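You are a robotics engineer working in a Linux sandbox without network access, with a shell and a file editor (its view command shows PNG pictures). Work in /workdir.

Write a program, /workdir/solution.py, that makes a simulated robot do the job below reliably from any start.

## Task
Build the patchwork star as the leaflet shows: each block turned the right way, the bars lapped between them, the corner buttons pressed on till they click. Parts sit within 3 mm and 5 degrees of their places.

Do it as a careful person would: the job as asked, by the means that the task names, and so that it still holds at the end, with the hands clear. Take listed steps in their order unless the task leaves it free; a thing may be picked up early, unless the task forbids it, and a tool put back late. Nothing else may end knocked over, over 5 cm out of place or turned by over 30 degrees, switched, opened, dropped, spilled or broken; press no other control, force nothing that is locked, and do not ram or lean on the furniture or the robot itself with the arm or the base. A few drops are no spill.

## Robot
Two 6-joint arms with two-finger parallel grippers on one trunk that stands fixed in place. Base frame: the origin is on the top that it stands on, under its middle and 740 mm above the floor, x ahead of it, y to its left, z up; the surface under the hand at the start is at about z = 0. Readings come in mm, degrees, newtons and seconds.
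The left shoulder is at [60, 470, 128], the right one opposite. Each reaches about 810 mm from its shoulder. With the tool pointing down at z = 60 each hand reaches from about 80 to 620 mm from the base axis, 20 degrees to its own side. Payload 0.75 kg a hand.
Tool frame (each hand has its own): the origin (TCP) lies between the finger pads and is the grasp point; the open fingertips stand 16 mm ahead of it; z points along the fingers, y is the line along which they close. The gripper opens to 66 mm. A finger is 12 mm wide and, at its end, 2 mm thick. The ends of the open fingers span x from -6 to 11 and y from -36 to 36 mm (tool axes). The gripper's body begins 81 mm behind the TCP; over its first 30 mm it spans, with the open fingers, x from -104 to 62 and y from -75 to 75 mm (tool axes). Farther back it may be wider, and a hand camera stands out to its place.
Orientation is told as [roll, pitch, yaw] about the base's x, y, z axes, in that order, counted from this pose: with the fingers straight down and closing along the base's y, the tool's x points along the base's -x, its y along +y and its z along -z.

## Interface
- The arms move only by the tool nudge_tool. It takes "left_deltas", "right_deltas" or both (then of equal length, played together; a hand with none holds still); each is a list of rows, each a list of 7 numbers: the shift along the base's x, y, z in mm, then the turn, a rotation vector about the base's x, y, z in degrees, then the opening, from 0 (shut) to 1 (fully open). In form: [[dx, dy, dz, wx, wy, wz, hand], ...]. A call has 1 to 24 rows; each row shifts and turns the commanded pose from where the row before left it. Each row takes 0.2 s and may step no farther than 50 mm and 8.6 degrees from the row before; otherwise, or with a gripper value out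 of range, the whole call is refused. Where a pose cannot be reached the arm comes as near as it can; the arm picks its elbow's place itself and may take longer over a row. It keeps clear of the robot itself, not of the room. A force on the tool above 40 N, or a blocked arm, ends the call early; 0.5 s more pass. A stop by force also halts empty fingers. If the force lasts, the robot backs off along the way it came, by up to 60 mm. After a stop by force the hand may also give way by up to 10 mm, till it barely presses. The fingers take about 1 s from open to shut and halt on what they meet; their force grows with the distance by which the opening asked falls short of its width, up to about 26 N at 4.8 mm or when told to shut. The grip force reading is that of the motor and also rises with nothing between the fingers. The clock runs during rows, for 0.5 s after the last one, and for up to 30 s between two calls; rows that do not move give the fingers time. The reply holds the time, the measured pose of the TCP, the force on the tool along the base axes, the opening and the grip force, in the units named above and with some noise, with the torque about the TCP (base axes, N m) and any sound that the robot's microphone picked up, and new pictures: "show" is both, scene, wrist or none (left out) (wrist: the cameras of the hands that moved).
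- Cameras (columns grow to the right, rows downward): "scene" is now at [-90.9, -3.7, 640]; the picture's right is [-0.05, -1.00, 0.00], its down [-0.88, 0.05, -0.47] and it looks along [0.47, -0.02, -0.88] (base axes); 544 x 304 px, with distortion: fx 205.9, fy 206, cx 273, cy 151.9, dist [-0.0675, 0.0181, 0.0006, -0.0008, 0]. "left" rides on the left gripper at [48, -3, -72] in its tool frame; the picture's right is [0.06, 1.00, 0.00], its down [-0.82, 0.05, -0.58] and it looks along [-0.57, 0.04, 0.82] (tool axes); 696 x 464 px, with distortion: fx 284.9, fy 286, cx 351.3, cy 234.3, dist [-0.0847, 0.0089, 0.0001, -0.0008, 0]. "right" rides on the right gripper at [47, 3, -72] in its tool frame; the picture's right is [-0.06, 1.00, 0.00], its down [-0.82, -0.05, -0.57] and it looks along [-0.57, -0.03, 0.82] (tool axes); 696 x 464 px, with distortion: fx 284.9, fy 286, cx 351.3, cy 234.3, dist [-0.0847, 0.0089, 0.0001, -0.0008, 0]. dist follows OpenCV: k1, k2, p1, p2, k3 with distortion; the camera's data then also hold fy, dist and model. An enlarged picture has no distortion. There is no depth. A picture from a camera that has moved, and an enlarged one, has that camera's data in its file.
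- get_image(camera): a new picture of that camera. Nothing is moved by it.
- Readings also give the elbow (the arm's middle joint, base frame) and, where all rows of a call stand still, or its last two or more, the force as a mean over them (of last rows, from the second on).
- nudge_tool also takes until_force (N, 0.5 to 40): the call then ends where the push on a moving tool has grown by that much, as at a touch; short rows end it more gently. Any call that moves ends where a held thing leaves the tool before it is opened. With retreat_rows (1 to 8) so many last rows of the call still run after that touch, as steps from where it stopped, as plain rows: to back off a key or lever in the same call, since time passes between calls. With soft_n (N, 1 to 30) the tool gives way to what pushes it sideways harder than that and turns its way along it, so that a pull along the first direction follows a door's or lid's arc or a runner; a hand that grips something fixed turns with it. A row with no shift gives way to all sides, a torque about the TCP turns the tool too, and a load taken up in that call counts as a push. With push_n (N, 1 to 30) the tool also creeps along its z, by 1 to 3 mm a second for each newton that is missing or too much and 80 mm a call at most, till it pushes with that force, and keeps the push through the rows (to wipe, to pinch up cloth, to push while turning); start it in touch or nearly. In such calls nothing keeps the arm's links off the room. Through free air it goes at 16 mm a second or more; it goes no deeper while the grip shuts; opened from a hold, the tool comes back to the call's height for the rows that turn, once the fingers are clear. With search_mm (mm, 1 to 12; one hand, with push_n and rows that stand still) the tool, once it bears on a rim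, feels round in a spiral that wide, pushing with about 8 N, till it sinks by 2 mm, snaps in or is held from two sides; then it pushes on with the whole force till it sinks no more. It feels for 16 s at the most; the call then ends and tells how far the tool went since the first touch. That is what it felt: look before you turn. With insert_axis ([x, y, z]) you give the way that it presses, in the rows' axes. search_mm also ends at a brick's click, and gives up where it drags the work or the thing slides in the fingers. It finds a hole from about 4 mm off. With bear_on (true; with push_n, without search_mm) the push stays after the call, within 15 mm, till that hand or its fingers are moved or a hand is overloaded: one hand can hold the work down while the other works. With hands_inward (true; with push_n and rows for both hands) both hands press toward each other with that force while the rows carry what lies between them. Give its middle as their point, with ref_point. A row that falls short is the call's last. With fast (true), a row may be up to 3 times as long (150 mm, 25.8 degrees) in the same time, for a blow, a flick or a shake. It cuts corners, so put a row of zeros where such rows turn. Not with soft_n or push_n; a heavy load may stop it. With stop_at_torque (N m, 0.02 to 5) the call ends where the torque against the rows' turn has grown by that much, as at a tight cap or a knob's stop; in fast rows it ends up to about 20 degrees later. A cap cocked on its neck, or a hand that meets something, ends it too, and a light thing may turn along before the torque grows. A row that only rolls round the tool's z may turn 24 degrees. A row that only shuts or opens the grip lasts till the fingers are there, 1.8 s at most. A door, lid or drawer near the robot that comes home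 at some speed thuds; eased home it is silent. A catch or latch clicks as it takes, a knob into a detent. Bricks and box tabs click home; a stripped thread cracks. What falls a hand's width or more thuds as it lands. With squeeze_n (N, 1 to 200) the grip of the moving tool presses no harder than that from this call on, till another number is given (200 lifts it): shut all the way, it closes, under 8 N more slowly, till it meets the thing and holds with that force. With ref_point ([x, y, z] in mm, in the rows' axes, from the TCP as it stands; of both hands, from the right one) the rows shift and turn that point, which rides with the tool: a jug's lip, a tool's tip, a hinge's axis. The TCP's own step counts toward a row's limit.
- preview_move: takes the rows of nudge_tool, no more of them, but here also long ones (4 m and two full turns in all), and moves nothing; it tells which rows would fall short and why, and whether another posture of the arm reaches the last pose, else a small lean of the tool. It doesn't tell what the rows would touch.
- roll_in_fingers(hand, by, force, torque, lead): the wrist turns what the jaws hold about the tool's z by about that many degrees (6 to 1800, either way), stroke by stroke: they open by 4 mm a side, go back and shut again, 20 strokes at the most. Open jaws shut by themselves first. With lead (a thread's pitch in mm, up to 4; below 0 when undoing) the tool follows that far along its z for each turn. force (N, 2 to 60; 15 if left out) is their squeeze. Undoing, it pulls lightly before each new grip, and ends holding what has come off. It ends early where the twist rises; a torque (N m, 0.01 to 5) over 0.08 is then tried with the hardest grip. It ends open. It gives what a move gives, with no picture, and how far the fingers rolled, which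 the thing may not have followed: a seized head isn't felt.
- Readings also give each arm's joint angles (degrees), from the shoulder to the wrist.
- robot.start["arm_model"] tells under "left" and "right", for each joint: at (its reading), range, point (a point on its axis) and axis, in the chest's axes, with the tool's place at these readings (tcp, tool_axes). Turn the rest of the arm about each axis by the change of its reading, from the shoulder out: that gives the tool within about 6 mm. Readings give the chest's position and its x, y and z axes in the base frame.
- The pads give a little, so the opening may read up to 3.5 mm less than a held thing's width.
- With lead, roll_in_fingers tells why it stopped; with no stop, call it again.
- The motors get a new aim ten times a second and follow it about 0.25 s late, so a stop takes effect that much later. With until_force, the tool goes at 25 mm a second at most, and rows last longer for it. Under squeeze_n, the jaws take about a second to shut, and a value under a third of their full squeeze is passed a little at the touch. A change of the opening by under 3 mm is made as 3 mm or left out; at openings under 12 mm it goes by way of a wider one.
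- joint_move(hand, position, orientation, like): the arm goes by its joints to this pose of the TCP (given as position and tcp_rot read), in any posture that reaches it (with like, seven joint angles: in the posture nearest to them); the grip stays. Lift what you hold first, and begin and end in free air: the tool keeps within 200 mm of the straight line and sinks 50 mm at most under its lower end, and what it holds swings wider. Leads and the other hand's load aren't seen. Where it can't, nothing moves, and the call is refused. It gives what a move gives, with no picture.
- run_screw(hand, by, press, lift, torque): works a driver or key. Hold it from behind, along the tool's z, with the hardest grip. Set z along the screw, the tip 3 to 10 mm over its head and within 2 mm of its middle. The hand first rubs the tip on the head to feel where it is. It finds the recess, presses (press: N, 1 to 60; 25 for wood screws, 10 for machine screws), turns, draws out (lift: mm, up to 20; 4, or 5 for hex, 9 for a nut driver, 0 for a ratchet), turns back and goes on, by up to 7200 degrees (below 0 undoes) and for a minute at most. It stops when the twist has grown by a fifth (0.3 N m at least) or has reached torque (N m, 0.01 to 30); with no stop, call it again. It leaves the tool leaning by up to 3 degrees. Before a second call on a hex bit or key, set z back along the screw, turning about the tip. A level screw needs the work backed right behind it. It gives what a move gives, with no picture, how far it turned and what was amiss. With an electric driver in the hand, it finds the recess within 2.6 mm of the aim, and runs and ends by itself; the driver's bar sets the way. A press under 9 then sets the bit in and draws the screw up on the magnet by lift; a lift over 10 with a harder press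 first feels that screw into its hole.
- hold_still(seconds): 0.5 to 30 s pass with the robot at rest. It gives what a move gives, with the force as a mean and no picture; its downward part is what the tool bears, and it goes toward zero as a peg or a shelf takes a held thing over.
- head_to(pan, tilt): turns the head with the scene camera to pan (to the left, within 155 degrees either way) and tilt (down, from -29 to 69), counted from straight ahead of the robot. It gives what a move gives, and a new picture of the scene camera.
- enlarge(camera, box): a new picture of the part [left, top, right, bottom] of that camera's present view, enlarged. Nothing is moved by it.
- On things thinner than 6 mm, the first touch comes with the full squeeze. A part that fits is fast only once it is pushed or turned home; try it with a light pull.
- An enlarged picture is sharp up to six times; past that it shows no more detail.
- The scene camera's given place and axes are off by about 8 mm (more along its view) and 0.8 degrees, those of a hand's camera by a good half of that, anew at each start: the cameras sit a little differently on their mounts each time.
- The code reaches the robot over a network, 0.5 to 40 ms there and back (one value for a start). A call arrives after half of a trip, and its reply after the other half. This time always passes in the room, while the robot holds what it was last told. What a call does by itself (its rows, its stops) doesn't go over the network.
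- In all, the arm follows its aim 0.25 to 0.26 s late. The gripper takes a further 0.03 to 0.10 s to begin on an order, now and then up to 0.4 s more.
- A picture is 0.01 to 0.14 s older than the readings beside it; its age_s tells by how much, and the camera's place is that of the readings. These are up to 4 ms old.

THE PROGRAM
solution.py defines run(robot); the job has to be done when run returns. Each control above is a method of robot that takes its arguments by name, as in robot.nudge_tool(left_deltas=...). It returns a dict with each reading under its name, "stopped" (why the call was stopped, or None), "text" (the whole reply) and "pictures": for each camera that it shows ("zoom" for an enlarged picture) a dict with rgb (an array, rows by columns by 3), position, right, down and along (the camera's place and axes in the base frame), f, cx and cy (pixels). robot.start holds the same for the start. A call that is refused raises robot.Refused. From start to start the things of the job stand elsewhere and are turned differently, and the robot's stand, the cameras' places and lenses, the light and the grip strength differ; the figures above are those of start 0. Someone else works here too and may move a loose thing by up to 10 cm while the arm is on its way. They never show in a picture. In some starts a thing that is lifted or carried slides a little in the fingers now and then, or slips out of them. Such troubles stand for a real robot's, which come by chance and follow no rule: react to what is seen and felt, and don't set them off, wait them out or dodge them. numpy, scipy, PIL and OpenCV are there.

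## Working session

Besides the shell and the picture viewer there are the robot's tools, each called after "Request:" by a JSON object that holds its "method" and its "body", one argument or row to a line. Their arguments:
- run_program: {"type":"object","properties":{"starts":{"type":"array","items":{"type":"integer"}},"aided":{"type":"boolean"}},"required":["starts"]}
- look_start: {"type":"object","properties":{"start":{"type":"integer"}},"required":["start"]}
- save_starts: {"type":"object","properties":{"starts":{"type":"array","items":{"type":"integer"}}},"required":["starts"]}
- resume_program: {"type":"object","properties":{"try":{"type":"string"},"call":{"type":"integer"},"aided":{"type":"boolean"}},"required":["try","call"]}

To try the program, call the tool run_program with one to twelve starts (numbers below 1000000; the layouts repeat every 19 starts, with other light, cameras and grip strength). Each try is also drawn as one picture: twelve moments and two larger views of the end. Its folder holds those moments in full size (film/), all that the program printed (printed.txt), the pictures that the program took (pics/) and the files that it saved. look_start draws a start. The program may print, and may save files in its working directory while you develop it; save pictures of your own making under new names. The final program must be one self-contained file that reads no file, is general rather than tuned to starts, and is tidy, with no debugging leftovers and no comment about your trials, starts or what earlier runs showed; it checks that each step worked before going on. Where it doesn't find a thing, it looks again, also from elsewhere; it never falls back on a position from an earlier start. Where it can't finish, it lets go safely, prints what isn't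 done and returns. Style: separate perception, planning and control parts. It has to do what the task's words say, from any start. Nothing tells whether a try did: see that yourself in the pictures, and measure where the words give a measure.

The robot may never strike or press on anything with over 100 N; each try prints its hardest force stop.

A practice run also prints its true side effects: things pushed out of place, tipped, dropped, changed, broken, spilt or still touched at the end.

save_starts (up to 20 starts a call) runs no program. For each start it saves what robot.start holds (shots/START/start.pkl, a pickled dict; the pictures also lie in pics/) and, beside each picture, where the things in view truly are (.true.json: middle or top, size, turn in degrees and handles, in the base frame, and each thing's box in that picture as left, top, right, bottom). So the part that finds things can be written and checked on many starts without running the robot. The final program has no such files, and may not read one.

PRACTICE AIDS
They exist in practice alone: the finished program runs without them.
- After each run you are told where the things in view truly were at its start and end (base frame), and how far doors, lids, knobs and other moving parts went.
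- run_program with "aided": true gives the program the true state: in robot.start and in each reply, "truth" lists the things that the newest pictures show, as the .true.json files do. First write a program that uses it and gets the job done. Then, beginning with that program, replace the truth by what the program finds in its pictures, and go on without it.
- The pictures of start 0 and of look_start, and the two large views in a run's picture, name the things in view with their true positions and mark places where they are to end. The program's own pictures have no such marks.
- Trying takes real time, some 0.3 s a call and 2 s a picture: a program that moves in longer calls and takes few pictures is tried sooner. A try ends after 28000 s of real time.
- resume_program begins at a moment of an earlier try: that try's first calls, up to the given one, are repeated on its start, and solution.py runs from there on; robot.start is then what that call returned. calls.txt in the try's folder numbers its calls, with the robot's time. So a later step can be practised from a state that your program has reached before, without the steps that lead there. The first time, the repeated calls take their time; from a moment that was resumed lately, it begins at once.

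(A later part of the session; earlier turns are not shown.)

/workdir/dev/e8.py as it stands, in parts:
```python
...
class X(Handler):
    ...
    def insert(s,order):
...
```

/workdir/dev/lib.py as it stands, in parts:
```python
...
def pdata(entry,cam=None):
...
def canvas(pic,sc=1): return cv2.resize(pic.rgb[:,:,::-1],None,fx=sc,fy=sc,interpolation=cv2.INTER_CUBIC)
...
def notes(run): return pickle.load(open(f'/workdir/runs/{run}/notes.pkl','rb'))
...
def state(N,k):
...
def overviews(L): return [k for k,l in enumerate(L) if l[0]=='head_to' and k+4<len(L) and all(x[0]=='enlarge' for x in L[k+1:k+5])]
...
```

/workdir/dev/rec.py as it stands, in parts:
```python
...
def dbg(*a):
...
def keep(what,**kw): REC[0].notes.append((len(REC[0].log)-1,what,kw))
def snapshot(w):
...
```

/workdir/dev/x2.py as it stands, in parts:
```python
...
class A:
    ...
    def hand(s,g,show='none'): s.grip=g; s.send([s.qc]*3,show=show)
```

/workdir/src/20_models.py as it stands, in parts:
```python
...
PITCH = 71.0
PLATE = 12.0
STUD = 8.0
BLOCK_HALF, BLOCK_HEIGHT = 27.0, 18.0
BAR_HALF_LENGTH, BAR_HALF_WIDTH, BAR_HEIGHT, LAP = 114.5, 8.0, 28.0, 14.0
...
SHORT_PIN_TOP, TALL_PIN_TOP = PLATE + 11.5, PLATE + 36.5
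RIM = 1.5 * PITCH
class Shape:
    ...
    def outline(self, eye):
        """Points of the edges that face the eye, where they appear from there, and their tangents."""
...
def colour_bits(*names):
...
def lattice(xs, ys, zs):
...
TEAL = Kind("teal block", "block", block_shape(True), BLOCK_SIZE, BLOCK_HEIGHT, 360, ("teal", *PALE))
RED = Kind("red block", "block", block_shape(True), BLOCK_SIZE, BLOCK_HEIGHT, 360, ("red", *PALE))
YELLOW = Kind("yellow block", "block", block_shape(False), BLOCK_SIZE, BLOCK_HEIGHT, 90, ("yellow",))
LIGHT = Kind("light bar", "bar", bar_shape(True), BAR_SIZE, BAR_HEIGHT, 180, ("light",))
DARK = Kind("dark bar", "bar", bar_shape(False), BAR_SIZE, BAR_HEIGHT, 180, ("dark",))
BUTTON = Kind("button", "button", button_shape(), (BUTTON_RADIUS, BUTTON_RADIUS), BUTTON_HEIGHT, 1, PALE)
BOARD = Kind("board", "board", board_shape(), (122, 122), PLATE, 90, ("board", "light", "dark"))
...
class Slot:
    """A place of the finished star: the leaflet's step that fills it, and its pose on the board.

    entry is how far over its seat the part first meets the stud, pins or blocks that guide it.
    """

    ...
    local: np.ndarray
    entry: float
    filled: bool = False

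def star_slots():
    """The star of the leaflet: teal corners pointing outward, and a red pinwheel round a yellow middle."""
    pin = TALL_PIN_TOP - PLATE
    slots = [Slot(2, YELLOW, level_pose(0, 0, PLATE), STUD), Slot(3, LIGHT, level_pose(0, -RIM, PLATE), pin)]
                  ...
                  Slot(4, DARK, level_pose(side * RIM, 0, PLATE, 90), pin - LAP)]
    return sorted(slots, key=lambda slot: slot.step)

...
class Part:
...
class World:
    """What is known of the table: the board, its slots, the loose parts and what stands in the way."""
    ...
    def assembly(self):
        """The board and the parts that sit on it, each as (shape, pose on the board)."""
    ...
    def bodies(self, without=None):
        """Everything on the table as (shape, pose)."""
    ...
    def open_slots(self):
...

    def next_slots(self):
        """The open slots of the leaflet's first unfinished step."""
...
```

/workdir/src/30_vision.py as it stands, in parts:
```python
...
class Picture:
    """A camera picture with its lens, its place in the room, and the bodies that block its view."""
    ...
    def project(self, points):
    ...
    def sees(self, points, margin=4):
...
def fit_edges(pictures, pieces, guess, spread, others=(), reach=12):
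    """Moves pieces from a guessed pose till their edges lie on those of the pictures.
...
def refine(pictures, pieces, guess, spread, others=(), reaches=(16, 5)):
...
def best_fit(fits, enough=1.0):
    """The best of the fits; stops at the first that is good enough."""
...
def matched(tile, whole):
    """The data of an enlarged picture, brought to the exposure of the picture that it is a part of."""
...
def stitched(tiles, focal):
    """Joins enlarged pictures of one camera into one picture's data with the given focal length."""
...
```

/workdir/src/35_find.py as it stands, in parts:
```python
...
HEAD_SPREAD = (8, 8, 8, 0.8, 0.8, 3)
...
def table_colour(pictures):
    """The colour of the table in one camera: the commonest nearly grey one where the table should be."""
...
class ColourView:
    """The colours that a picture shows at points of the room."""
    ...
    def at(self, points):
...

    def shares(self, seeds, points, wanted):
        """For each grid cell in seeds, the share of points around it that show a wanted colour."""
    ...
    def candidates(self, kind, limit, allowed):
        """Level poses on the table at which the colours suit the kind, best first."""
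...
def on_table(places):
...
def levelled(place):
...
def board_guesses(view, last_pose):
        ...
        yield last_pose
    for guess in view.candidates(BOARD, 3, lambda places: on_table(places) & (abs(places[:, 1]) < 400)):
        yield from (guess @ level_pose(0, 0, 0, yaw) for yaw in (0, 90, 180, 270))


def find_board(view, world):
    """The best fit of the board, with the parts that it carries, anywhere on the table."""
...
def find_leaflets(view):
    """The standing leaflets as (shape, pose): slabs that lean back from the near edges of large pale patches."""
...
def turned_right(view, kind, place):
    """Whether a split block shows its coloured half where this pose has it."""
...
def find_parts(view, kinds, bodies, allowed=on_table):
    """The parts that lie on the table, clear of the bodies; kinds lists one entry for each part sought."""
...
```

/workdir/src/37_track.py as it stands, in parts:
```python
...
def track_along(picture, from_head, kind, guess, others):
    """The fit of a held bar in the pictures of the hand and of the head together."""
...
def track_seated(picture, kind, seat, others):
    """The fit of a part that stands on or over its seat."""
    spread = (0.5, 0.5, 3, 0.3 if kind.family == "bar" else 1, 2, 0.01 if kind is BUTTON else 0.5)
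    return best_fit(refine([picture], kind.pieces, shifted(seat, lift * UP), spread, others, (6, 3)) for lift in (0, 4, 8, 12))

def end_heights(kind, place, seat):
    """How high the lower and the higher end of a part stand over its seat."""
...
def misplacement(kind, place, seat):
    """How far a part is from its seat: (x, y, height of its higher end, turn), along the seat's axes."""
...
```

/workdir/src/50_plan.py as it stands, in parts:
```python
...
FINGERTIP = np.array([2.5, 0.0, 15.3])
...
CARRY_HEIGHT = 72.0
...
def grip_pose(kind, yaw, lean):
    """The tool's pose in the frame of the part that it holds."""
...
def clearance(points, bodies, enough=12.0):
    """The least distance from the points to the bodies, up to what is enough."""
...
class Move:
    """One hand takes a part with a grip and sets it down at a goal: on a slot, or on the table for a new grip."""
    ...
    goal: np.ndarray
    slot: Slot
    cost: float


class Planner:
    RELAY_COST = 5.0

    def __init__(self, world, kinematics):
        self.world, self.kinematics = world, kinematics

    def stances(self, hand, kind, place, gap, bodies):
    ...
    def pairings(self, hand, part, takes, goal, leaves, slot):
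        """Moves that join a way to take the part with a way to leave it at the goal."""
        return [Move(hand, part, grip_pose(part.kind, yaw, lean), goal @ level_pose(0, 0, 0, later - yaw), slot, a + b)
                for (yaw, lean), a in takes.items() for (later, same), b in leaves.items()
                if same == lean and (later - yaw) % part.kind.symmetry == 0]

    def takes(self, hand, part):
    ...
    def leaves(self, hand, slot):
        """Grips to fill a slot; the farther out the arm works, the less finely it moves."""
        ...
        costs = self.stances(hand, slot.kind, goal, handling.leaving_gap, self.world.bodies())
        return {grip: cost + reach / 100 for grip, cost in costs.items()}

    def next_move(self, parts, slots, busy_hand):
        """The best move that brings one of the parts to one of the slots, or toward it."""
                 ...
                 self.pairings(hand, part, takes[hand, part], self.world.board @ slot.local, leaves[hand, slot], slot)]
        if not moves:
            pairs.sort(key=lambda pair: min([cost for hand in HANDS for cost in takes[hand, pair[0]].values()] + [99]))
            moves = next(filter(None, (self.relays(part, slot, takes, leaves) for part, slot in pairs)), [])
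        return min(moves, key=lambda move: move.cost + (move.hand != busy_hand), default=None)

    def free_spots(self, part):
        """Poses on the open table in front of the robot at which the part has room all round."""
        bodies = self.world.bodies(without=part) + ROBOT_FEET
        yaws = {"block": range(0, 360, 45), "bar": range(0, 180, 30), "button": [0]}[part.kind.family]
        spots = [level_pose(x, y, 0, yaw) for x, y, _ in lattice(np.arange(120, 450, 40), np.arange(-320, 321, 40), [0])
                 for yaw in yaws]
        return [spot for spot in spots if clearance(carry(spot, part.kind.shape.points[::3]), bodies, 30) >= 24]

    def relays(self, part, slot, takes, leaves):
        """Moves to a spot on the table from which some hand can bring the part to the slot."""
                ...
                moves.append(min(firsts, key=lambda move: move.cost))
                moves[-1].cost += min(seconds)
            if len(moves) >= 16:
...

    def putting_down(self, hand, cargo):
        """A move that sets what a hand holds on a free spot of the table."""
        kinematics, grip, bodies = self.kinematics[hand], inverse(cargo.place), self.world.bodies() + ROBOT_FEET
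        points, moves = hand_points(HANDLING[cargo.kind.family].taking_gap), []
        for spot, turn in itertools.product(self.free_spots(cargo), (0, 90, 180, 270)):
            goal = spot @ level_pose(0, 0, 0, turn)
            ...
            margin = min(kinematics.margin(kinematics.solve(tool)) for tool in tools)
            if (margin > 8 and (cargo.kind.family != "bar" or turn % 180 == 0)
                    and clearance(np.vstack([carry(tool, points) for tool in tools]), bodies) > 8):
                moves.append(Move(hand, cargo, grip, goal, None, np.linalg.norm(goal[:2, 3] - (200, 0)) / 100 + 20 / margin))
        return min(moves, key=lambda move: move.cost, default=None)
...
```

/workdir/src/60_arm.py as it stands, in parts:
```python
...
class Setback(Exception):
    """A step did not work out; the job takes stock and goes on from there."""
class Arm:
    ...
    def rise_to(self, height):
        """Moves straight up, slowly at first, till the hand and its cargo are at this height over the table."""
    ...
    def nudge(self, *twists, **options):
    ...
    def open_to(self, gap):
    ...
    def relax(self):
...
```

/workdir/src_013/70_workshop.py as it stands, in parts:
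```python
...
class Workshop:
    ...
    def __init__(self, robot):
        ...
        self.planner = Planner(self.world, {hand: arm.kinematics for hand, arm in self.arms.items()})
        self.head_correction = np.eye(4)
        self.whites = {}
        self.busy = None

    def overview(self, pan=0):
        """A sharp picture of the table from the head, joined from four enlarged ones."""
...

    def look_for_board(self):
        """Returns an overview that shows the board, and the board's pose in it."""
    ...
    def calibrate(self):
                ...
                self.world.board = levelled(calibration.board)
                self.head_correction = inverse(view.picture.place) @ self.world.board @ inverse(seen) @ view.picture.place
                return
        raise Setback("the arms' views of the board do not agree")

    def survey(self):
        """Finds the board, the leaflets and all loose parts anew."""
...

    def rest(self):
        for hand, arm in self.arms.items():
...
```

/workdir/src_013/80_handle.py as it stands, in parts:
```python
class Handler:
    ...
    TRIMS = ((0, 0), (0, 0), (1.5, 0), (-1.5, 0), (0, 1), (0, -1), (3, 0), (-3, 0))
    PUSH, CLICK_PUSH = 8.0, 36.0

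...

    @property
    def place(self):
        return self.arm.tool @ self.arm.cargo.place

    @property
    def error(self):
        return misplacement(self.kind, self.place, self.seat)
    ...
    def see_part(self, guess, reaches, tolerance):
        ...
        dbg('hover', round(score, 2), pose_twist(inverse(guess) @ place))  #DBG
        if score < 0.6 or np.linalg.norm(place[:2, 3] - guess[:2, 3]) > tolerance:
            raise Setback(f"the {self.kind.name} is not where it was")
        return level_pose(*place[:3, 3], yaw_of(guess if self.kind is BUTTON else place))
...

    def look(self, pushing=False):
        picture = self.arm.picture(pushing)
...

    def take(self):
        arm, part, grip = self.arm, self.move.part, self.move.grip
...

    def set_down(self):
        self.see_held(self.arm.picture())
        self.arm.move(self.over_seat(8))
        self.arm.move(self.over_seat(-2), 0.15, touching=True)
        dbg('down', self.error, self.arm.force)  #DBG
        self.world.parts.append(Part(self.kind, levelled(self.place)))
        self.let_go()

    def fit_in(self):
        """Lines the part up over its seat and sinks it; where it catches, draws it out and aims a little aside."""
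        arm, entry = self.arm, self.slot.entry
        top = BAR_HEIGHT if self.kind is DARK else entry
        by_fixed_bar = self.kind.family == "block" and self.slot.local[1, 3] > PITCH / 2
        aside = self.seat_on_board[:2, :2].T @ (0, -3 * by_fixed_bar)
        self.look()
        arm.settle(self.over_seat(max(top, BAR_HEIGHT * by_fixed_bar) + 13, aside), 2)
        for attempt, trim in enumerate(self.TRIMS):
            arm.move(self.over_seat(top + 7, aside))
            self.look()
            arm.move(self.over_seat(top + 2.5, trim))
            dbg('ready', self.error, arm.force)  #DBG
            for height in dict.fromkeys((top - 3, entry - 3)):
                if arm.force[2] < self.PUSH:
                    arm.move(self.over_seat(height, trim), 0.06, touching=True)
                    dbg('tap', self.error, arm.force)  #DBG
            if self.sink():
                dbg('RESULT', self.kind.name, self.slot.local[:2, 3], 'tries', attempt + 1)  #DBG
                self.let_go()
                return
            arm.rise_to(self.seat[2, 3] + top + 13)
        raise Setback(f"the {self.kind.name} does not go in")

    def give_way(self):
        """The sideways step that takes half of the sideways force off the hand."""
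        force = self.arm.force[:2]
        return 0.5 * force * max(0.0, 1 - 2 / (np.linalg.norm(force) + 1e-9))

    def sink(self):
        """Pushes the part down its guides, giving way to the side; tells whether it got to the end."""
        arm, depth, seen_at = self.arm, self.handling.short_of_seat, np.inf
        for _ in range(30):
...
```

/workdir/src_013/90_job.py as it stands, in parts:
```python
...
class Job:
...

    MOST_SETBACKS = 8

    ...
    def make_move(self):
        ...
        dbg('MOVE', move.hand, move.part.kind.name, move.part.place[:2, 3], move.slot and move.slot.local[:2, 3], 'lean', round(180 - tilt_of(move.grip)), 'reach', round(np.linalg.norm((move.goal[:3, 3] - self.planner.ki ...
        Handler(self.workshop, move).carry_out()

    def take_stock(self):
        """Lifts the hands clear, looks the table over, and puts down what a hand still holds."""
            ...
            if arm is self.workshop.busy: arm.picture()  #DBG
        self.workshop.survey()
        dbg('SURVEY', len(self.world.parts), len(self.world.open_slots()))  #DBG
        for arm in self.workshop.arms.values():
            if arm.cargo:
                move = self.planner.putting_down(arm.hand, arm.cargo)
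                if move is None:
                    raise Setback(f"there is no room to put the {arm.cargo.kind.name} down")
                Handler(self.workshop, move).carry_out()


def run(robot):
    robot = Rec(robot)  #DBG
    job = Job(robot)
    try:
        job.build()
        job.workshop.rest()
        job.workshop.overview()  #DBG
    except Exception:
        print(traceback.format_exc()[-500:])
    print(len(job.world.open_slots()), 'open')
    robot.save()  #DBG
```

View /workdir/tmp/a.png

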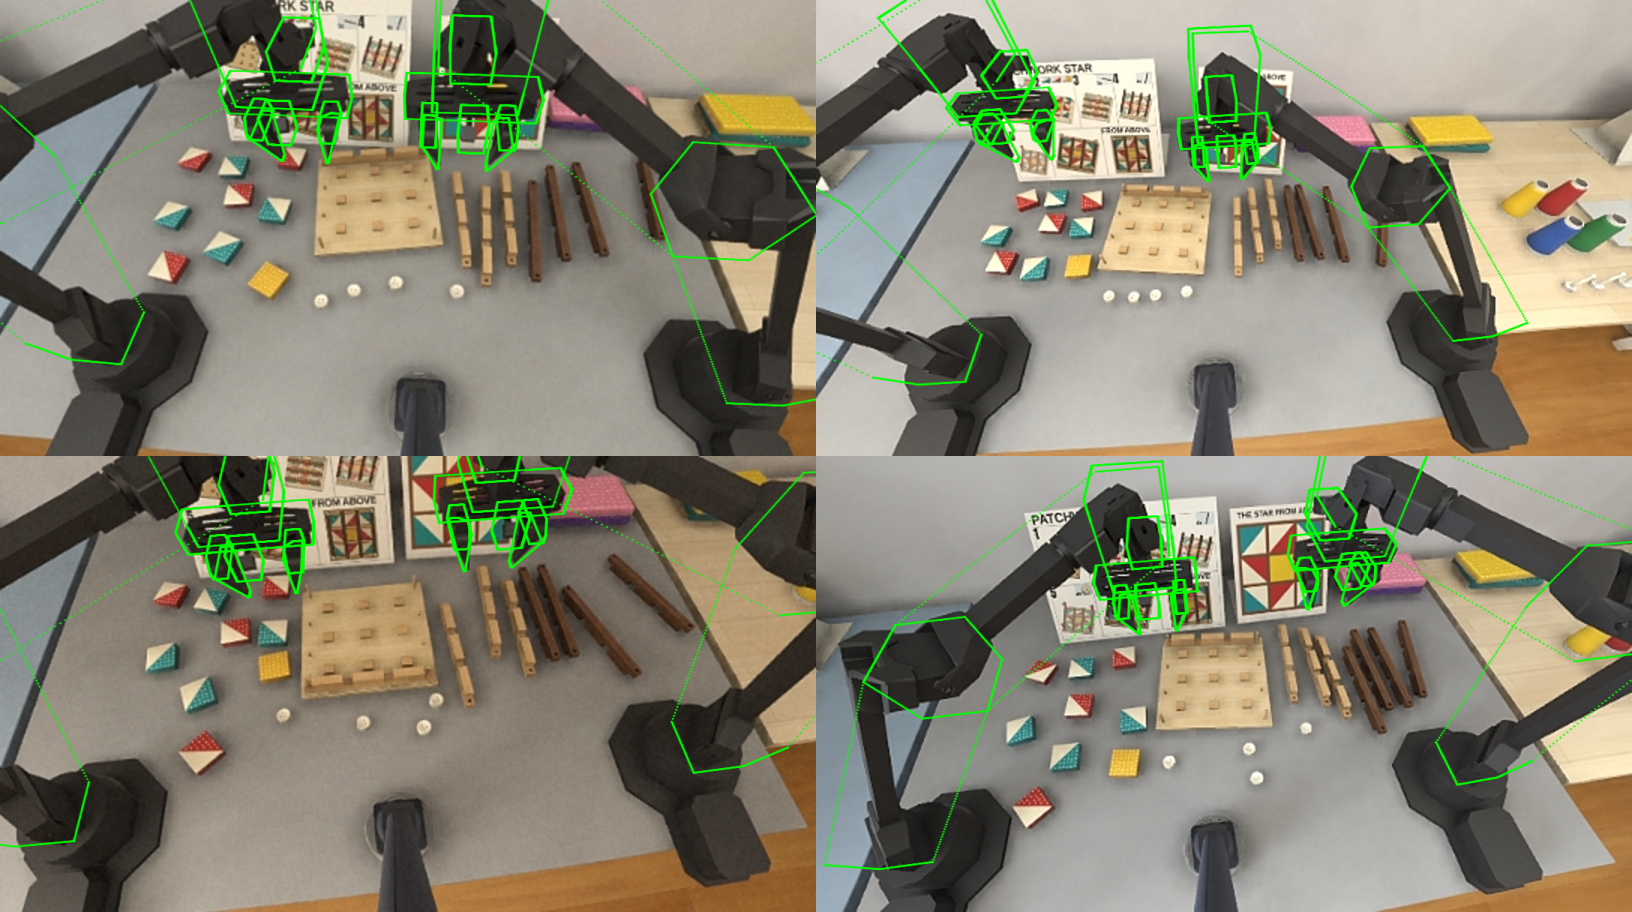

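```bash
cd /workdir && python3 - <<'E'
def sub(path,a,b):
    s=open(path).read()
    assert a in s,(path,a)
    open(path,'w').write(s.replace(a,b,1))
sub('src/20_models.py','''    entry is how far over its seat the part first meets the stud, pins or blocks that guide it.
''','''    catches are the heights over its seat at which the part meets the stud, pins, blocks or bars that guide it.
''')
sub('src/20_models.py','    entry: float\n','    catches: tuple\n')
s=open('src/20_models.py').read()
i,j=s.index('    pin = TALL_PIN_TOP - PLATE'),s.index('    return sorted(slots, key')
s=s[:i]+'''    tall, short = TALL_PIN_TOP - PLATE, SHORT_PIN_TOP - PLATE
    slots = [Slot(2, YELLOW, level_pose(0, 0, PLATE), (STUD,)),
             Slot(3, LIGHT, level_pose(0, -RIM, PLATE), (tall, BLOCK_HEIGHT))]
    for quarter in (level_pose(0, 0, 0, yaw) for yaw in (0, 90, 180, 270)):
        slots += [Slot(2, TEAL, quarter @ level_pose(PITCH, PITCH, PLATE), (STUD,)),
                  Slot(2, RED, quarter @ level_pose(0, PITCH, PLATE, -90), (STUD,)),
                  Slot(5, BUTTON, quarter @ level_pose(RIM, RIM, PLATE + BAR_HEIGHT), (tall - BAR_HEIGHT,))]
    for side in (-1, 1):
        slots += [Slot(3, LIGHT, level_pose(0, side * PITCH / 2, PLATE), (BLOCK_HEIGHT, short)),
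                  Slot(4, DARK, level_pose(side * PITCH / 2, 0, PLATE, 90), (BAR_HEIGHT, BLOCK_HEIGHT, LAP)),
                  Slot(4, DARK, level_pose(side * RIM, 0, PLATE, 90), (BAR_HEIGHT, tall - LAP, LAP))]
'''+s[j:]
open('src/20_models.py','w').write(s)
sub('src/37_track.py','''    return best_fit(refine([picture], kind.pieces, shifted(seat, lift * UP), spread, others, (6, 3)) for lift in (0, 4, 8, 12))''',
'''    return best_fit((refine([picture], kind.pieces, shifted(seat, lift * UP), spread, others, (6, 3))
                     for lift in (0, 4, 8, 12)), 0.85)''')
sub('src/35_find.py','''    def shares(self, seeds''','''    def bare(self, kind, place):
        """Whether nothing but table shows under and around a part at this place."""
        points = carry(place, np.vstack([kind.probes * (1, 1, 0), kind.halo]))
        return np.mean(self.at(points) == colour_bits("grey")) > 0.97

    def shares(self, seeds''')

# planner
sub('src/50_plan.py','''    slot: Slot
    cost: float

''','''    slot: Slot
    cost: float

    @property
    def manner(self):
        return self.hand, self.part.kind, round(tilt_of(self.grip))

''')
sub('src/50_plan.py','''    RELAY_COST = 5.0

    def __init__(self, world, kinematics):
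        self.world, self.kinematics = world, kinematics
''','''    RELAY_COST, FAILURE_COST, COSTLY = 1.5, 2.5, 10.0

    def __init__(self, world, kinematics):
        self.world, self.kinematics = world, kinematics
        self.failures = []
''')
sub('src/50_plan.py','''        return {grip: cost + reach / 100 for grip, cost in costs.items()}''','''        return {grip: cost + reach / 100 + max(0, reach - 590) / 8 for grip, cost in costs.items()}''')
sub('src/50_plan.py','''        return [Move(hand, part, grip_pose(part.kind, yaw, lean), goal @ level_pose(0, 0, 0, later - yaw), slot, a + b)
                for (yaw, lean), a in takes.items() for (later, same), b in leaves.items()
                if same == lean and (later - yaw) % part.kind.symmetry == 0]
''','''        moves = [Move(hand, part, grip_pose(part.kind, yaw, lean), goal @ level_pose(0, 0, 0, later - yaw), slot, a + b)
                 for (yaw, lean), a in takes.items() for (later, same), b in leaves.items()
                 if same == lean and (later - yaw) % part.kind.symmetry == 0]
        for move in moves:
            move.cost += self.FAILURE_COST * self.failures.count(move.manner)
        return moves
''')
sub('src/50_plan.py','''        if not moves:
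            pairs.sort(key=lambda pair: min([cost for hand in HANDS for cost in takes[hand, pair[0]].values()] + [99]))
            moves = next(filter(None, (self.relays(part, slot, takes, leaves) for part, slot in pairs)), [])
''','''        if all(move.cost > self.COSTLY for move in moves):
            pairs.sort(key=lambda pair: sum(min([99, *(cost for hand in HANDS for cost in costs[hand, key].values())])
                                            for costs, key in zip((takes, leaves), pair)))
            moves += next(filter(None, (self.relays(part, slot, takes, leaves) for part, slot in pairs)), [])
''')
sub('src/50_plan.py','moves[-1].cost += min(seconds)','moves[-1].cost += min(seconds) + self.RELAY_COST')
sub('src/50_plan.py','''    def putting_down(self, hand, cargo):
        """A move that sets what a hand holds on a free spot of the table."""''','''    def putting_down(self, hand, cargo, spots):
        """A move that sets what a hand holds on one of these spots of the table."""''')
sub('src/50_plan.py','itertools.product(self.free_spots(cargo), (0, 90, 180, 270))','itertools.product(spots, (0, 90, 180, 270))')

# workshop
s=open('src/70_workshop.py').read()
i,j=s.index('    def overview(self'),s.index('    def look_for_board')
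s=s[:i]+'''    def turn_head(self, pan):
        data = self.robot.head_to(pan=pan, tilt=self.HEAD_TILT)["pictures"]["scene"]
        self.head = Picture(data, camera_pose(data) @ self.head_correction)

    def enlarged(self, corners):
        box = np.clip([corners.min(0), corners.max(0)], 0, self.head.size).astype(int).ravel().tolist()
        return self.robot.enlarge(camera="scene", box=box)["pictures"]["zoom"]

    def head_picture(self, data):
        return Picture(data, self.head.place, self.busy.outline() if self.busy else ())

    def overview(self, pan=0):
        """A sharp picture of the table from the head, joined from four enlarged ones."""
        self.turn_head(pan)
        middle, half = self.head.middle, self.head.focal * self.OVERVIEW_SLOPES
        tiles = [matched(self.enlarged(np.array([middle - 4 * np.array(side), middle + half * side])), self.head)
                 for side in itertools.product((-1, 1), repeat=2)]
        picture = self.head_picture(stitched(tiles, self.OVERVIEW_FOCAL))
        self.whites["scene"] = table_colour([picture])
        return ColourView(picture, self.whites["scene"])

    def close_up(self, points):
        """An enlarged picture from the head that takes in these points."""
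        if not self.head.sees(points).all():
            self.turn_head(float(np.degrees(np.arctan2(*points.mean(0)[1::-1])) / 2))
        return self.head_picture(self.enlarged(self.head.project(points)))

'''+s[j:]
s=s.replace('''        self.head_correction = np.eye(4)
''','''        self.head, self.head_correction = None, np.eye(4)
''')
s=s.replace('''                self.head_correction = inverse(view.picture.place) @ self.world.board @ inverse(seen) @ view.picture.place
''','''                self.head_correction = inverse(view.picture.place) @ self.world.board @ inverse(seen) @ view.picture.place
''')
i,j=s.index('    def survey(self'),s.index('    def rest(self')
s=s[:i]+'''    def glance(self):
        """Finds the board anew and returns the overview."""
        view, seen = self.look_for_board()
        self.world.board = levelled(seen)
        return self.aligned(view, seen)

    def survey(self):
        """Finds the board, the leaflets and all loose parts anew."""
        self.rest()
        view = self.glance()
        self.world.fixtures, self.world.parts = find_leaflets(view), []
        for pan in (None, -25, 25):
            if pan is not None and self.world.missing():
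                view = self.overview(pan)
                fit = fit_edges([view.picture], self.world.assembly(), self.world.board, HEAD_SPREAD)
                view = self.aligned(view, fit.place) if fit.quality > 0.7 else view
            self.world.parts += [Part(part.kind, levelled(part.place))
                                 for part in find_parts(view, self.world.missing(), self.world.bodies())]

'''+s[j:]
open('src/70_workshop.py','w').write(s)
sub('src/20_models.py','''    def next_slots(self):''','''    def missing(self):
        """The kinds of the parts that are neither in their slots nor known to lie about."""
        kinds = [slot.kind for slot in self.open_slots()]
        for part in self.parts:
            kinds.remove(part.kind)
        return kinds

    def next_slots(self):''')

# handler
s=open('src/80_handle.py').read()
s=s.replace("PUSH, CLICK_PUSH = 8.0, 36.0","LIGHT_PUSH, FIRM_PUSH, HARD_PUSH = 8.0, 18.0, 30.0")
s=s.replace('''        if score < 0.6 or np.linalg.norm(place[:2, 3] - guess[:2, 3]) > tolerance:
''','''        if score < 0.6 or np.linalg.norm(place[:2, 3] - guess[:2, 3]) > tolerance or not turned_right(view, self.kind, place):
''')
i,j=s.index('    def look(self'),s.index('    def take(self')
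s=s[:i]+'''    def look(self, pushing=False, with_head=False):
        """Measures the held part and the seat in one picture; the head can tell better where a bar's ends are."""
        picture = self.arm.picture(pushing)
        self.see_held(picture)
        board = self.see_board(picture)
        keep('look', hand=self.arm.hand, kind=self.kind.name, cam=picture.place, tool=self.arm.tool, place=self.place, board=board, seat=self.seat, filled=[x.filled for x in self.world.slots])  #DBG
        dbg('look', self.error, self.arm.force)  #DBG
        if with_head:
            from_head = self.workshop.close_up(carry(self.seat, lattice((-135, 135), (-45, 45), (0, 70))))
            fit = refine([from_head], self.world.assembly(), board, HEAD_SPREAD, [(self.kind.shape, self.place)], (20, 6))
            from_head.place = board @ inverse(fit.place) @ from_head.place
            held = track_along(picture, from_head, self.kind, self.place, self.world.bodies())
            keep('head', cam=from_head.place, place=held.place, outline=self.arm.outline())  #DBG
            dbg('head', round(fit.quality, 2), round(held.quality, 2), len(held.points), pose_twist(inverse(self.place) @ held.place))  #DBG
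            if min(fit.quality, held.quality) > 0.6:
                self.arm.cargo.place = inverse(self.arm.tool) @ held.place

'''+s[j:]
i=s.index('    def set_down(self')
s=s[:i]+'''    def set_down(self):
        self.see_held(self.arm.picture())
        self.arm.move(self.over_seat(8))
        self.arm.move(self.over_seat(-2), 0.15, touching=True)
        dbg('down', self.error, self.arm.force)  #DBG
        if self.error[2] > 5:
            raise Setback(f"something lies where the {self.kind.name} was to be put down")
        self.world.parts.append(Part(self.kind, levelled(self.place)))
        self.let_go()

    def fit_in(self):
        """Lines the part up over its seat and sinks it; where it catches, draws it out and aims a little aside."""
        arm, top = self.arm, self.slot.catches[0]
        by_fixed_bar = self.kind.family == "block" and self.slot.local[1, 3] > PITCH / 2
        aside = self.seat_on_board[:2, :2].T @ (0, -3 * by_fixed_bar)
        self.look()
        arm.settle(self.over_seat(max(top, BAR_HEIGHT * by_fixed_bar) + 15, aside), 2)
        for attempt, trim in enumerate(self.TRIMS):
            arm.move(self.over_seat(top + 9, aside))
            self.look(with_head=self.kind is DARK)
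            for height in (top + 5.5, top + 2):
                arm.move(self.over_seat(height, trim))
            dbg('ready', self.error, arm.force)  #DBG
            if all(self.sink_past(catch, trim) for catch in self.slot.catches):
                self.sink_home()
                dbg('RESULT', self.kind.name, self.slot.local[:2, 3], 'tries', attempt + 1)  #DBG
                self.let_go()
                return
            self.draw_out(top + 15)
        raise Setback(f"the {self.kind.name} does not go in")

    def sink_past(self, catch, trim):
        """Lowers the part a little below the height of a catch; tells whether it slid past."""
        for depth in (3, 5, 7, 9):
            if self.ends.mean() < catch - 2.2 or self.arm.force[2] > self.LIGHT_PUSH:
                break
            self.arm.move(self.over_seat(catch - depth, trim), 0.07, touching=True)
            dbg('tap', self.error, self.arm.force)  #DBG
        if self.kind.family == "bar":
            self.look(pushing=True)
        low, high = self.ends
        return low + high < 2 * (catch - 1.8) and high - low < 3.5

    def sink_home(self):
        """Lowers the part down its guides till the fingers can go no lower, or a button clicks."""
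        end = self.handling.short_of_seat
        for goal in (end, end - 2):
            if self.error[2] > end + 0.8 and self.arm.force[2] < self.LIGHT_PUSH:
                self.arm.move(self.over_seat(goal, self.error[:2] / 2), 0.1, touching=True)
                dbg('sink', self.error, self.arm.force)  #DBG
        if self.kind is BUTTON:
            self.bear_down(self.FIRM_PUSH)

    def draw_out(self, height):
        """Lifts the part off its guides; a bar is kept level on the way, or it would wedge on a pin."""
        for _ in range(8 * (self.kind.family == "bar")):
            low, high = self.ends
            if low > self.slot.catches[0]:
                break
            if self.arm.force[2] < -self.LIGHT_PUSH:
                self.let_go()
                raise Setback(f"the {self.kind.name} is stuck")
            self.arm.move(self.over_seat(max(high + 3, low + 7), self.error[:2]), 0.15, touching=True)
            self.look()
        self.arm.move(self.over_seat(height, self.error[:2]), 0.25)

    def bear_down(self, push):
        """Pushes down, giving way to the side, till a click or till the push is reached."""
        arm = self.arm
        for _ in range(20):
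            if self.clicked or arm.force[2] > push:
                break
            sideways = np.linalg.norm(arm.force[:2])
            arm.nudge((*(0.5 * arm.force[:2] * max(0.0, 1 - 4 / (sideways + 1e-9))), -2, 0, 0, 0))
            dbg('bear', arm.tool[:3, 3], arm.force, 'CLICK' * self.clicked)  #DBG

    def see_seated(self):
        picture = self.arm.picture()
        board = self.see_board(picture)
        fit = track_seated(picture, self.kind, self.seat, [(shape, board @ local) for shape, local in self.world.assembly()])
        keep('check', hand=self.arm.hand, kind=self.kind.name, cam=picture.place, tool=self.arm.tool, place=fit.place, board=board, seat=self.seat, filled=[x.filled for x in self.world.slots])  #DBG
        dbg('CHECK', round(fit.quality, 2), pose_twist(inverse(self.seat) @ fit.place))  #DBG
        return fit

    def make_sure(self):
        """Looks at the part that was let go, and presses it home if it stands proud or has not clicked."""
        fit = self.see_seated()
        x, y, height, turn = misplacement(self.kind, fit.place, self.seat)
        if self.kind is BUTTON and self.clicked:
            self.slot.filled = True
        elif fit.quality > 0.5 and np.hypot(x, y) < 2.5 and abs(turn) < 3:
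            self.slot.filled = self.kind is not BUTTON and height < 2.0 or self.press_home() or self.press_home()
        if not self.slot.filled:
            raise Setback(f"the {self.kind.name} does not sit in its place")

    def press_home(self):
        """Presses on the part's top, a bar's toward both ends; tells whether it was felt to sit down."""
        spots = (-PITCH, PITCH) if self.kind.family == "bar" else (0,)
        return max([self.press(along) for along in spots]) < 2.0 or self.kind is BUTTON and self.clicked

    def press(self, along):
        """Presses with the shut fingertips; returns how far over its height in the finished star they met the part."""
        arm, turn = self.arm, self.arm.tool[:3, :3]
        spot = carry(self.seat, (along, 0, self.kind.height))
        tool = pose(spot - turn @ FINGERTIP, turn)
        arm.open_to(0)
        arm.settle(shifted(tool, 22 * UP), 2)
        arm.move(shifted(tool, 9 * UP), 0.2, touching=True)
        if arm.force[2] < self.LIGHT_PUSH:
            arm.move(shifted(tool, 2 * UP), 0.1, touching=True)
        self.bear_down(self.HARD_PUSH if self.kind is BUTTON else 1.5 * self.LIGHT_PUSH)
        self.see_board(arm.picture(pushing=True))
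        height = carry(inverse(self.seat) @ arm.tool, FINGERTIP)[2] - self.kind.height
        dbg('press', height, arm.force, 'CLICK' * self.clicked)  #DBG
        arm.relax()
        arm.rise_to(CARRY_HEIGHT + self.handling.tip_height)
        return height
'''
s=s.replace('''    @property
    def clicked(self):''','''    @property
    def ends(self):
        return end_heights(self.kind, self.place, self.seat)

    @property
    def clicked(self):''')
open('src/80_handle.py','w').write(s)

s=open('src/90_job.py').read()
s=s.replace('MOST_SETBACKS = 8','MOST_SETBACKS = 14')
s=s.replace('''        Handler(self.workshop, move).carry_out()

    def take_stock''','''        self.planner.failures.append(move.manner)
        Handler(self.workshop, move).carry_out()
        self.planner.failures.clear()

    def take_stock''')
i,j=s.index('        self.workshop.survey()'),s.index('def run(robot)')
s=s[:i]+'''            if arm.cargo:
                self.put_down(arm)
        self.workshop.survey()
        dbg('SURVEY', len(self.world.parts), len(self.world.open_slots()))  #DBG
        if self.world.missing():
            snapshot(self.workshop)  #DBG
            raise RuntimeError(f"lost {[kind.name for kind in self.world.missing()]}")

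    def put_down(self, arm):
        view = self.workshop.glance()
        spots = [spot for spot in self.planner.free_spots(arm.cargo) if view.bare(arm.cargo.kind, spot)]
        move = self.planner.putting_down(arm.hand, arm.cargo, spots)
        if move is None:
            raise Setback(f"there is no room to put the {arm.cargo.kind.name} down")
        Handler(self.workshop, move).carry_out()


'''+s[j:]
open('src/90_job.py','w').write(s)
E
cat > tmp/q.py <<'E'
import sys; sys.path.insert(0,'/workdir/dev'); from lib import *
for s in range(100,108):
    L=load('013_start%d'%s); k=overviews(L)[1]; d=pdata(L[k],'scene'); head=Picture(d,camera_pose(d))
    t=time.time()
    tiles=[matched(pdata(l),head) for l in L[k+1:k+5]]
    pic=Picture(stitched(tiles,600),head.place); view=ColourView(pic,table_colour([pic])); w=World()
    fit=find_board(view,w); w.board=levelled(fit.place); pic.place=w.board@inverse(fit.place)@pic.place; view=ColourView(pic,table_colour([pic]))
    w.fixtures=find_leaflets(view); w.parts=find_parts(view,w.missing(),w.bodies())
    pl=Planner(w,{h:Kinematics(L[0][2],h) for h in HANDS})
    sp=pl.free_spots(w.parts[0])
    print(s,round(fit.quality,2),[(T[:2,3].round(),round(yaw_of(T))) for _,T in w.fixtures],[k.name for k in w.missing()],len(sp),sum(view.bare(w.parts[0].kind,x) for x in sp),round(time.time()-t,1))
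    if s==100: cv2.imwrite('tmp/a.png',np.vstack([u8(canvas(pic)),PAL[view.map]]))
E
python3 tmp/q.py
```

```text
100 0.97 [(array([544., 384.]), 2), (array([574., -34.]), 1)] [] 38 36 5.5
101 0.99 [(array([558.,  80.]), -1), (array([564., -32.]), 2)] [] 140 140 5.6
102 0.98 [(array([ 552., -244.]), 1), (array([564., 230.]), -2)] [] 12 11 5.3
103 0.51 [(array([ 536., -218.]), -8), (array([556., 262.]), -2)] [] 176 176 6.1
104 0.98 [(array([540., 306.]), 1), (array([ 546., -166.]), -2)] [] 42 40 5.6
105 0.98 [(array([570.,  84.]), -1), (array([ 576., -316.]), 0)] [] 176 132 5.3
106 0.98 [(array([566., 282.]), 2), (array([594., -96.]), 1)] [] 43 40 4.9
107 0.99 [(array([520., 160.]), 0), (array([ 522., -144.]), 1)] ['dark bar'] 0 0 5.0
```

View /workdir/tmp/a.png

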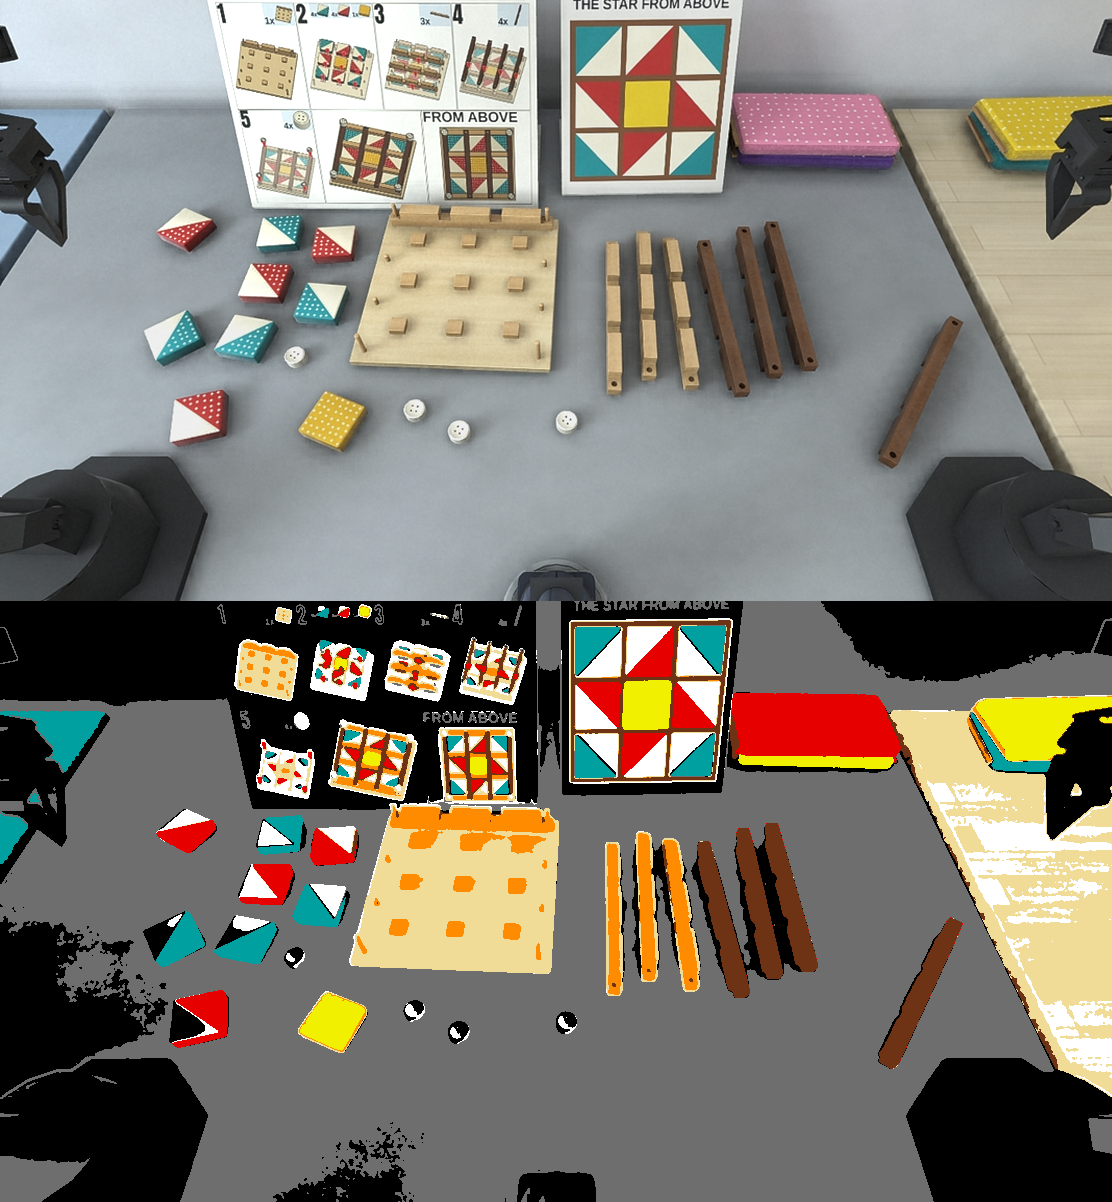

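```bash
cd /workdir && cat > tmp/q.py <<'E'
import sys; sys.path.insert(0,'/workdir/dev'); from lib import *
L=load('013_start103'); N=notes('013_start103'); print(state(N,100)[0].board[:3,3],yaw_of(state(N,100)[0].board))
for k in overviews(L)[:2]:
    d=pdata(L[k],'scene'); head=Picture(d,camera_pose(d))
    tiles=[matched(pdata(l),head) for l in L[k+1:k+5]]
    pic=Picture(stitched(tiles,600),head.place); view=ColourView(pic,table_colour([pic])); w=World()
    for g in board_guesses(view,None):
        f=refine([pic],w.assembly(),g,HEAD_SPREAD,reaches=(12,5)); print(k,g[:2,3],round(yaw_of(g)),round(f.quality,2),f.place[:3,3])
cv2.imwrite('tmp/a.png',np.vstack([u8(canvas(pic)),PAL[view.map]])[::2,::2])
E
python3 tmp/q.py
```

```text
[365.83 122.24   0.  ] -96.68995225342539
3 [376. 124.] 84 0.8 [362.7  124.17   6.79]
3 [376. 124.] 174 0.75 [362.89 124.21   6.48]
3 [376. 124.] -96 0.99 [362.54 124.22   6.6 ]
3 [376. 124.] -6 0.76 [362.9  124.23   6.55]
3 [336. 132.] 81 0.42 [338.76 127.36   6.72]
3 [336. 132.] 171 0.39 [331.08 120.37  19.99]
3 [336. 132.] -99 0.51 [347.59 126.39   5.47]
3 [336. 132.] -9 0.46 [351.26 126.85  -6.63]
3 [424. 124.] 84 0.51 [433.03 115.19   6.23]
3 [424. 124.] 174 0.38 [409.87 117.72   8.6 ]
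3 [424. 124.] -96 0.42 [409.99 117.31  10.11]
3 [424. 124.] -6 0.37 [418.58 117.77  -3.36]
42 [392. 124.] 84 0.42 [382.71 121.97   5.77]
42 [392. 124.] 174 0.41 [381.95 121.94   6.12]
42 [392. 124.] -96 0.45 [381.73 122.34   4.73]
42 [392. 124.] -6 0.39 [392.36 121.84  -7.93]
42 [336. 132.] 81 0.42 [338.74 127.35   6.79]
42 [336. 132.] 171 0.31 [336.92 123.28  15.45]
42 [336. 132.] -99 0.51 [347.58 126.4    5.4 ]
42 [336. 132.] -9 0.45 [351.39 126.86  -6.61]
42 [368.  84.] 81 0.27 [359.37  71.6    2.09]
42 [368.  84.] 171 0.29 [354.33  66.5    8.85]
42 [368.  84.] -99 0.35 [359.07  71.72   2.03]
42 [368.  84.] -9 0.32 [344.76  68.49  23.86]
```

View /workdir/tmp/a.png

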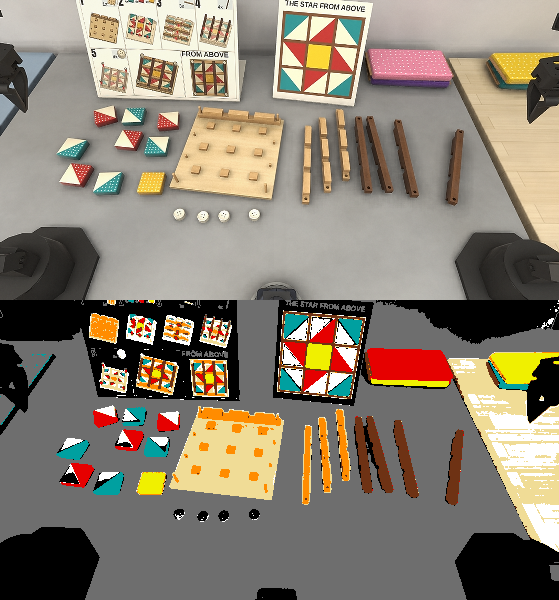

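```bash
cd /workdir && python3 - <<'E'
def sub(path,a,b):
    s=open(path).read()
    assert a in s,(path,a)
    open(path,'w').write(s.replace(a,b,1))
sub('src/35_find.py','''    for guess in view.candidates(BOARD, 3, lambda places: on_table(places) & (abs(places[:, 1]) < 400)):
        yield from (guess @ level_pose(0, 0, 0, yaw) for yaw in (0, 90, 180, 270))
''','''    guesses = view.candidates(BOARD, 2, lambda places: on_table(places) & (abs(places[:, 1]) < 400))
    shifts = ((0, 0), (-16, 0), (16, 0), (-32, 0), (0, 16), (0, -16))
    for guess, shift, yaw in itertools.product(guesses, shifts, (0, 90, 180, 270)):
        yield level_pose(*shift) @ guess @ level_pose(0, 0, 0, yaw)
''')
sub('src/50_plan.py','''        yaws = {"block": range(0, 360, 45), "bar": range(0, 180, 30), "button": [0]}[part.kind.family]
        spots = [level_pose(x, y, 0, yaw) for x, y, _ in lattice(np.arange(120, 450, 40), np.arange(-320, 321, 40), [0])
                 for yaw in yaws]
        return [spot for spot in spots if clearance(carry(spot, part.kind.shape.points[::3]), bodies, 30) >= 24]
''','''        yaws = {"block": (0, 45), "bar": range(0, 180, 30), "button": [0]}[part.kind.family]
        spots = [level_pose(x, y, 0, yaw) for x, y, _ in lattice(np.arange(100, 470, 30), np.arange(-390, 391, 30), [0])
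                 for yaw in yaws]
        spots = [spot for spot in spots if clearance(carry(spot, part.kind.shape.points[::3]), bodies, 24) >= 20]
        return [spot @ level_pose(0, 0, 0, yaw) for spot in spots for yaw in range(0, part.kind.symmetry, 90)
                if yaw == 0 or part.kind.family == "block"]
''')
sub('src/50_plan.py','''        for spot, turn in itertools.product(spots, (0, 90, 180, 270)):
            goal = spot @ level_pose(0, 0, 0, turn)
''','''        for spot, turn in itertools.product(spots, range(0, 360, max(cargo.kind.symmetry, 45))):
            goal = spot @ level_pose(0, 0, 0, turn)
''')
sub('src/50_plan.py','''            if (margin > 8 and (cargo.kind.family != "bar" or turn % 180 == 0)
                    and clearance(np.vstack([carry(tool, points) for tool in tools]), bodies) > 8):
''','''            if margin > 8 and clearance(np.vstack([carry(tool, points) for tool in tools]), bodies) > 8:
''')
E
cat > tmp/plan.py <<'E'
import sys; sys.path.insert(0,'/workdir/dev'); from lib import *
for s in map(int,sys.argv[1:]):
    L=load('013_start%d'%s); N=notes('013_start%d'%s); w,n=state(N,[x[0] for x in N if x[1]=='state'][0])
    w.slots=star_slots()
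    pl=Planner(w,{h:Kinematics(L[0][2],h) for h in HANDS}); busy=None; out=[]; t=time.time(); worst=0
    while w.open_slots() and len(out)<40:
        slots=w.next_slots(); t0=time.time(); m=pl.next_move([p for p in w.parts if any(p.kind is x.kind for x in slots)],slots,busy); worst=max(worst,time.time()-t0)
        if m is None: out.append('NONE'); break
        busy=m.hand; w.parts.remove(m.part)
        if m.slot: m.slot.filled=True; out.append(m.hand[0]+m.part.kind.name[0].upper()+'%d'%(np.linalg.norm((m.goal[:3,3]-pl.kinematics[m.hand].shoulder)[:2])/10))
        else: w.parts.append(Part(m.part.kind,m.goal)); out.append('~')
    print(s,' '.join(out),round(time.time()-t),round(worst,1))
E
python3 tmp/plan.py 101 102 103 & python3 tmp/plan.py 104 105 106 107; wait
```

```text
101 lT39 lR43 lR46 lT48 lY49 lT52 lR53 lR55 lT59 ~ lL44 ~ lL47 ~ lL51 rD58 ~ lD41 ~ lD46 ~ lD52 lB34 lB49 lB54 lB64 18 3.6
102 lT45 lR50 lR51 lT55 lY55 lT57 lR60 ~ rR55 ~ rT60 rL55 rL59 ~ lL57 rD52 rD58 ~ lD47 ~ lD52 lB40 rB46 lB55 rB60 16 3.6
103 lT36 lR41 lR41 lY46 lT46 lT47 lR51 lR51 lT56 lL39 ~ lL43 ~ lL48 rD56 ~ lD39 ~ lD43 ~ lD48 lB31 lB47 lB49 lB61 18 3.6
104 lT40 lR45 lR45 lY50 lT51 lT51 lR55 lR55 ~ lT60 ~ lL43 ~ lL48 ~ lL53 rD56 ~ lD43 ~ lD48 ~ lD53 lB35 lB53 lB52 rB62 22 3.7
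105 lT43 lR47 lR49 lT52 lY53 lT56 lR57 lR59 ~ rT56 rL56 rL59 ~ lL60 rD49 rD55 ~ lD45 ~ lD50 lB38 lB52 rB43 rB56 14 1.4
106 lT47 lR52 lR52 lT57 lY57 lT58 ~ rR52 ~ rT56 lR62 rL54 rL56 rL60 rD49 rD55 ~ lD49 ~ lD54 lB42 rB44 rB56 NONE 13 1.5
107 rT42 lT48 lR53 lR54 lT57 lY58 ~ rR45 ~ rT50 ~ rR55 rL47 rL50 rL53 rD42 rD48 rD55 ~ lD50 lB43 rB37 rB49 lB58 19 8.8
```

```bash
cd /workdir && cat > tmp/q.py <<'E'
import sys; sys.path.insert(0,'/workdir/dev'); from lib import *
s=106
L=load('013_start%d'%s); N=notes('013_start%d'%s); w,n=state(N,[x[0] for x in N if x[1]=='state'][0])
w.slots=star_slots(); print([(p.kind.name,p.place[:2,3].round()) for p in w.parts if p.kind is BUTTON], len(w.parts))
pl=Planner(w,{h:Kinematics(L[0][2],h) for h in HANDS})
w.parts=[p for p in w.parts if p.kind is BUTTON]
for x in w.slots: x.filled=x.kind is not BUTTON
for x in w.open_slots(): print((w.board@x.local)[:2,3],[len(pl.leaves(h,x)) for h in HANDS])
for p in w.parts: print([len(pl.takes(h,p)) for h in HANDS])
v,w=overview(L,N,overviews(L)[2]); cv2.imwrite('tmp/a.png',u8(canvas(v.picture)))
E
python3 tmp/q.py
```

```text
[('button', array([206.,  22.])), ('button', array([578., -30.])), ('button', array([199., 121.])), ('button', array([ 206., -136.]))] 20
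[ 491.29 -110.63] [0, 36]
[515.27 101.02] [15, 0]
[303.63 125.  ] [51, 3]
[279.64 -86.64] [12, 53]
[52, 46]
[0, 0]
[54, 10]
[6, 53]
```

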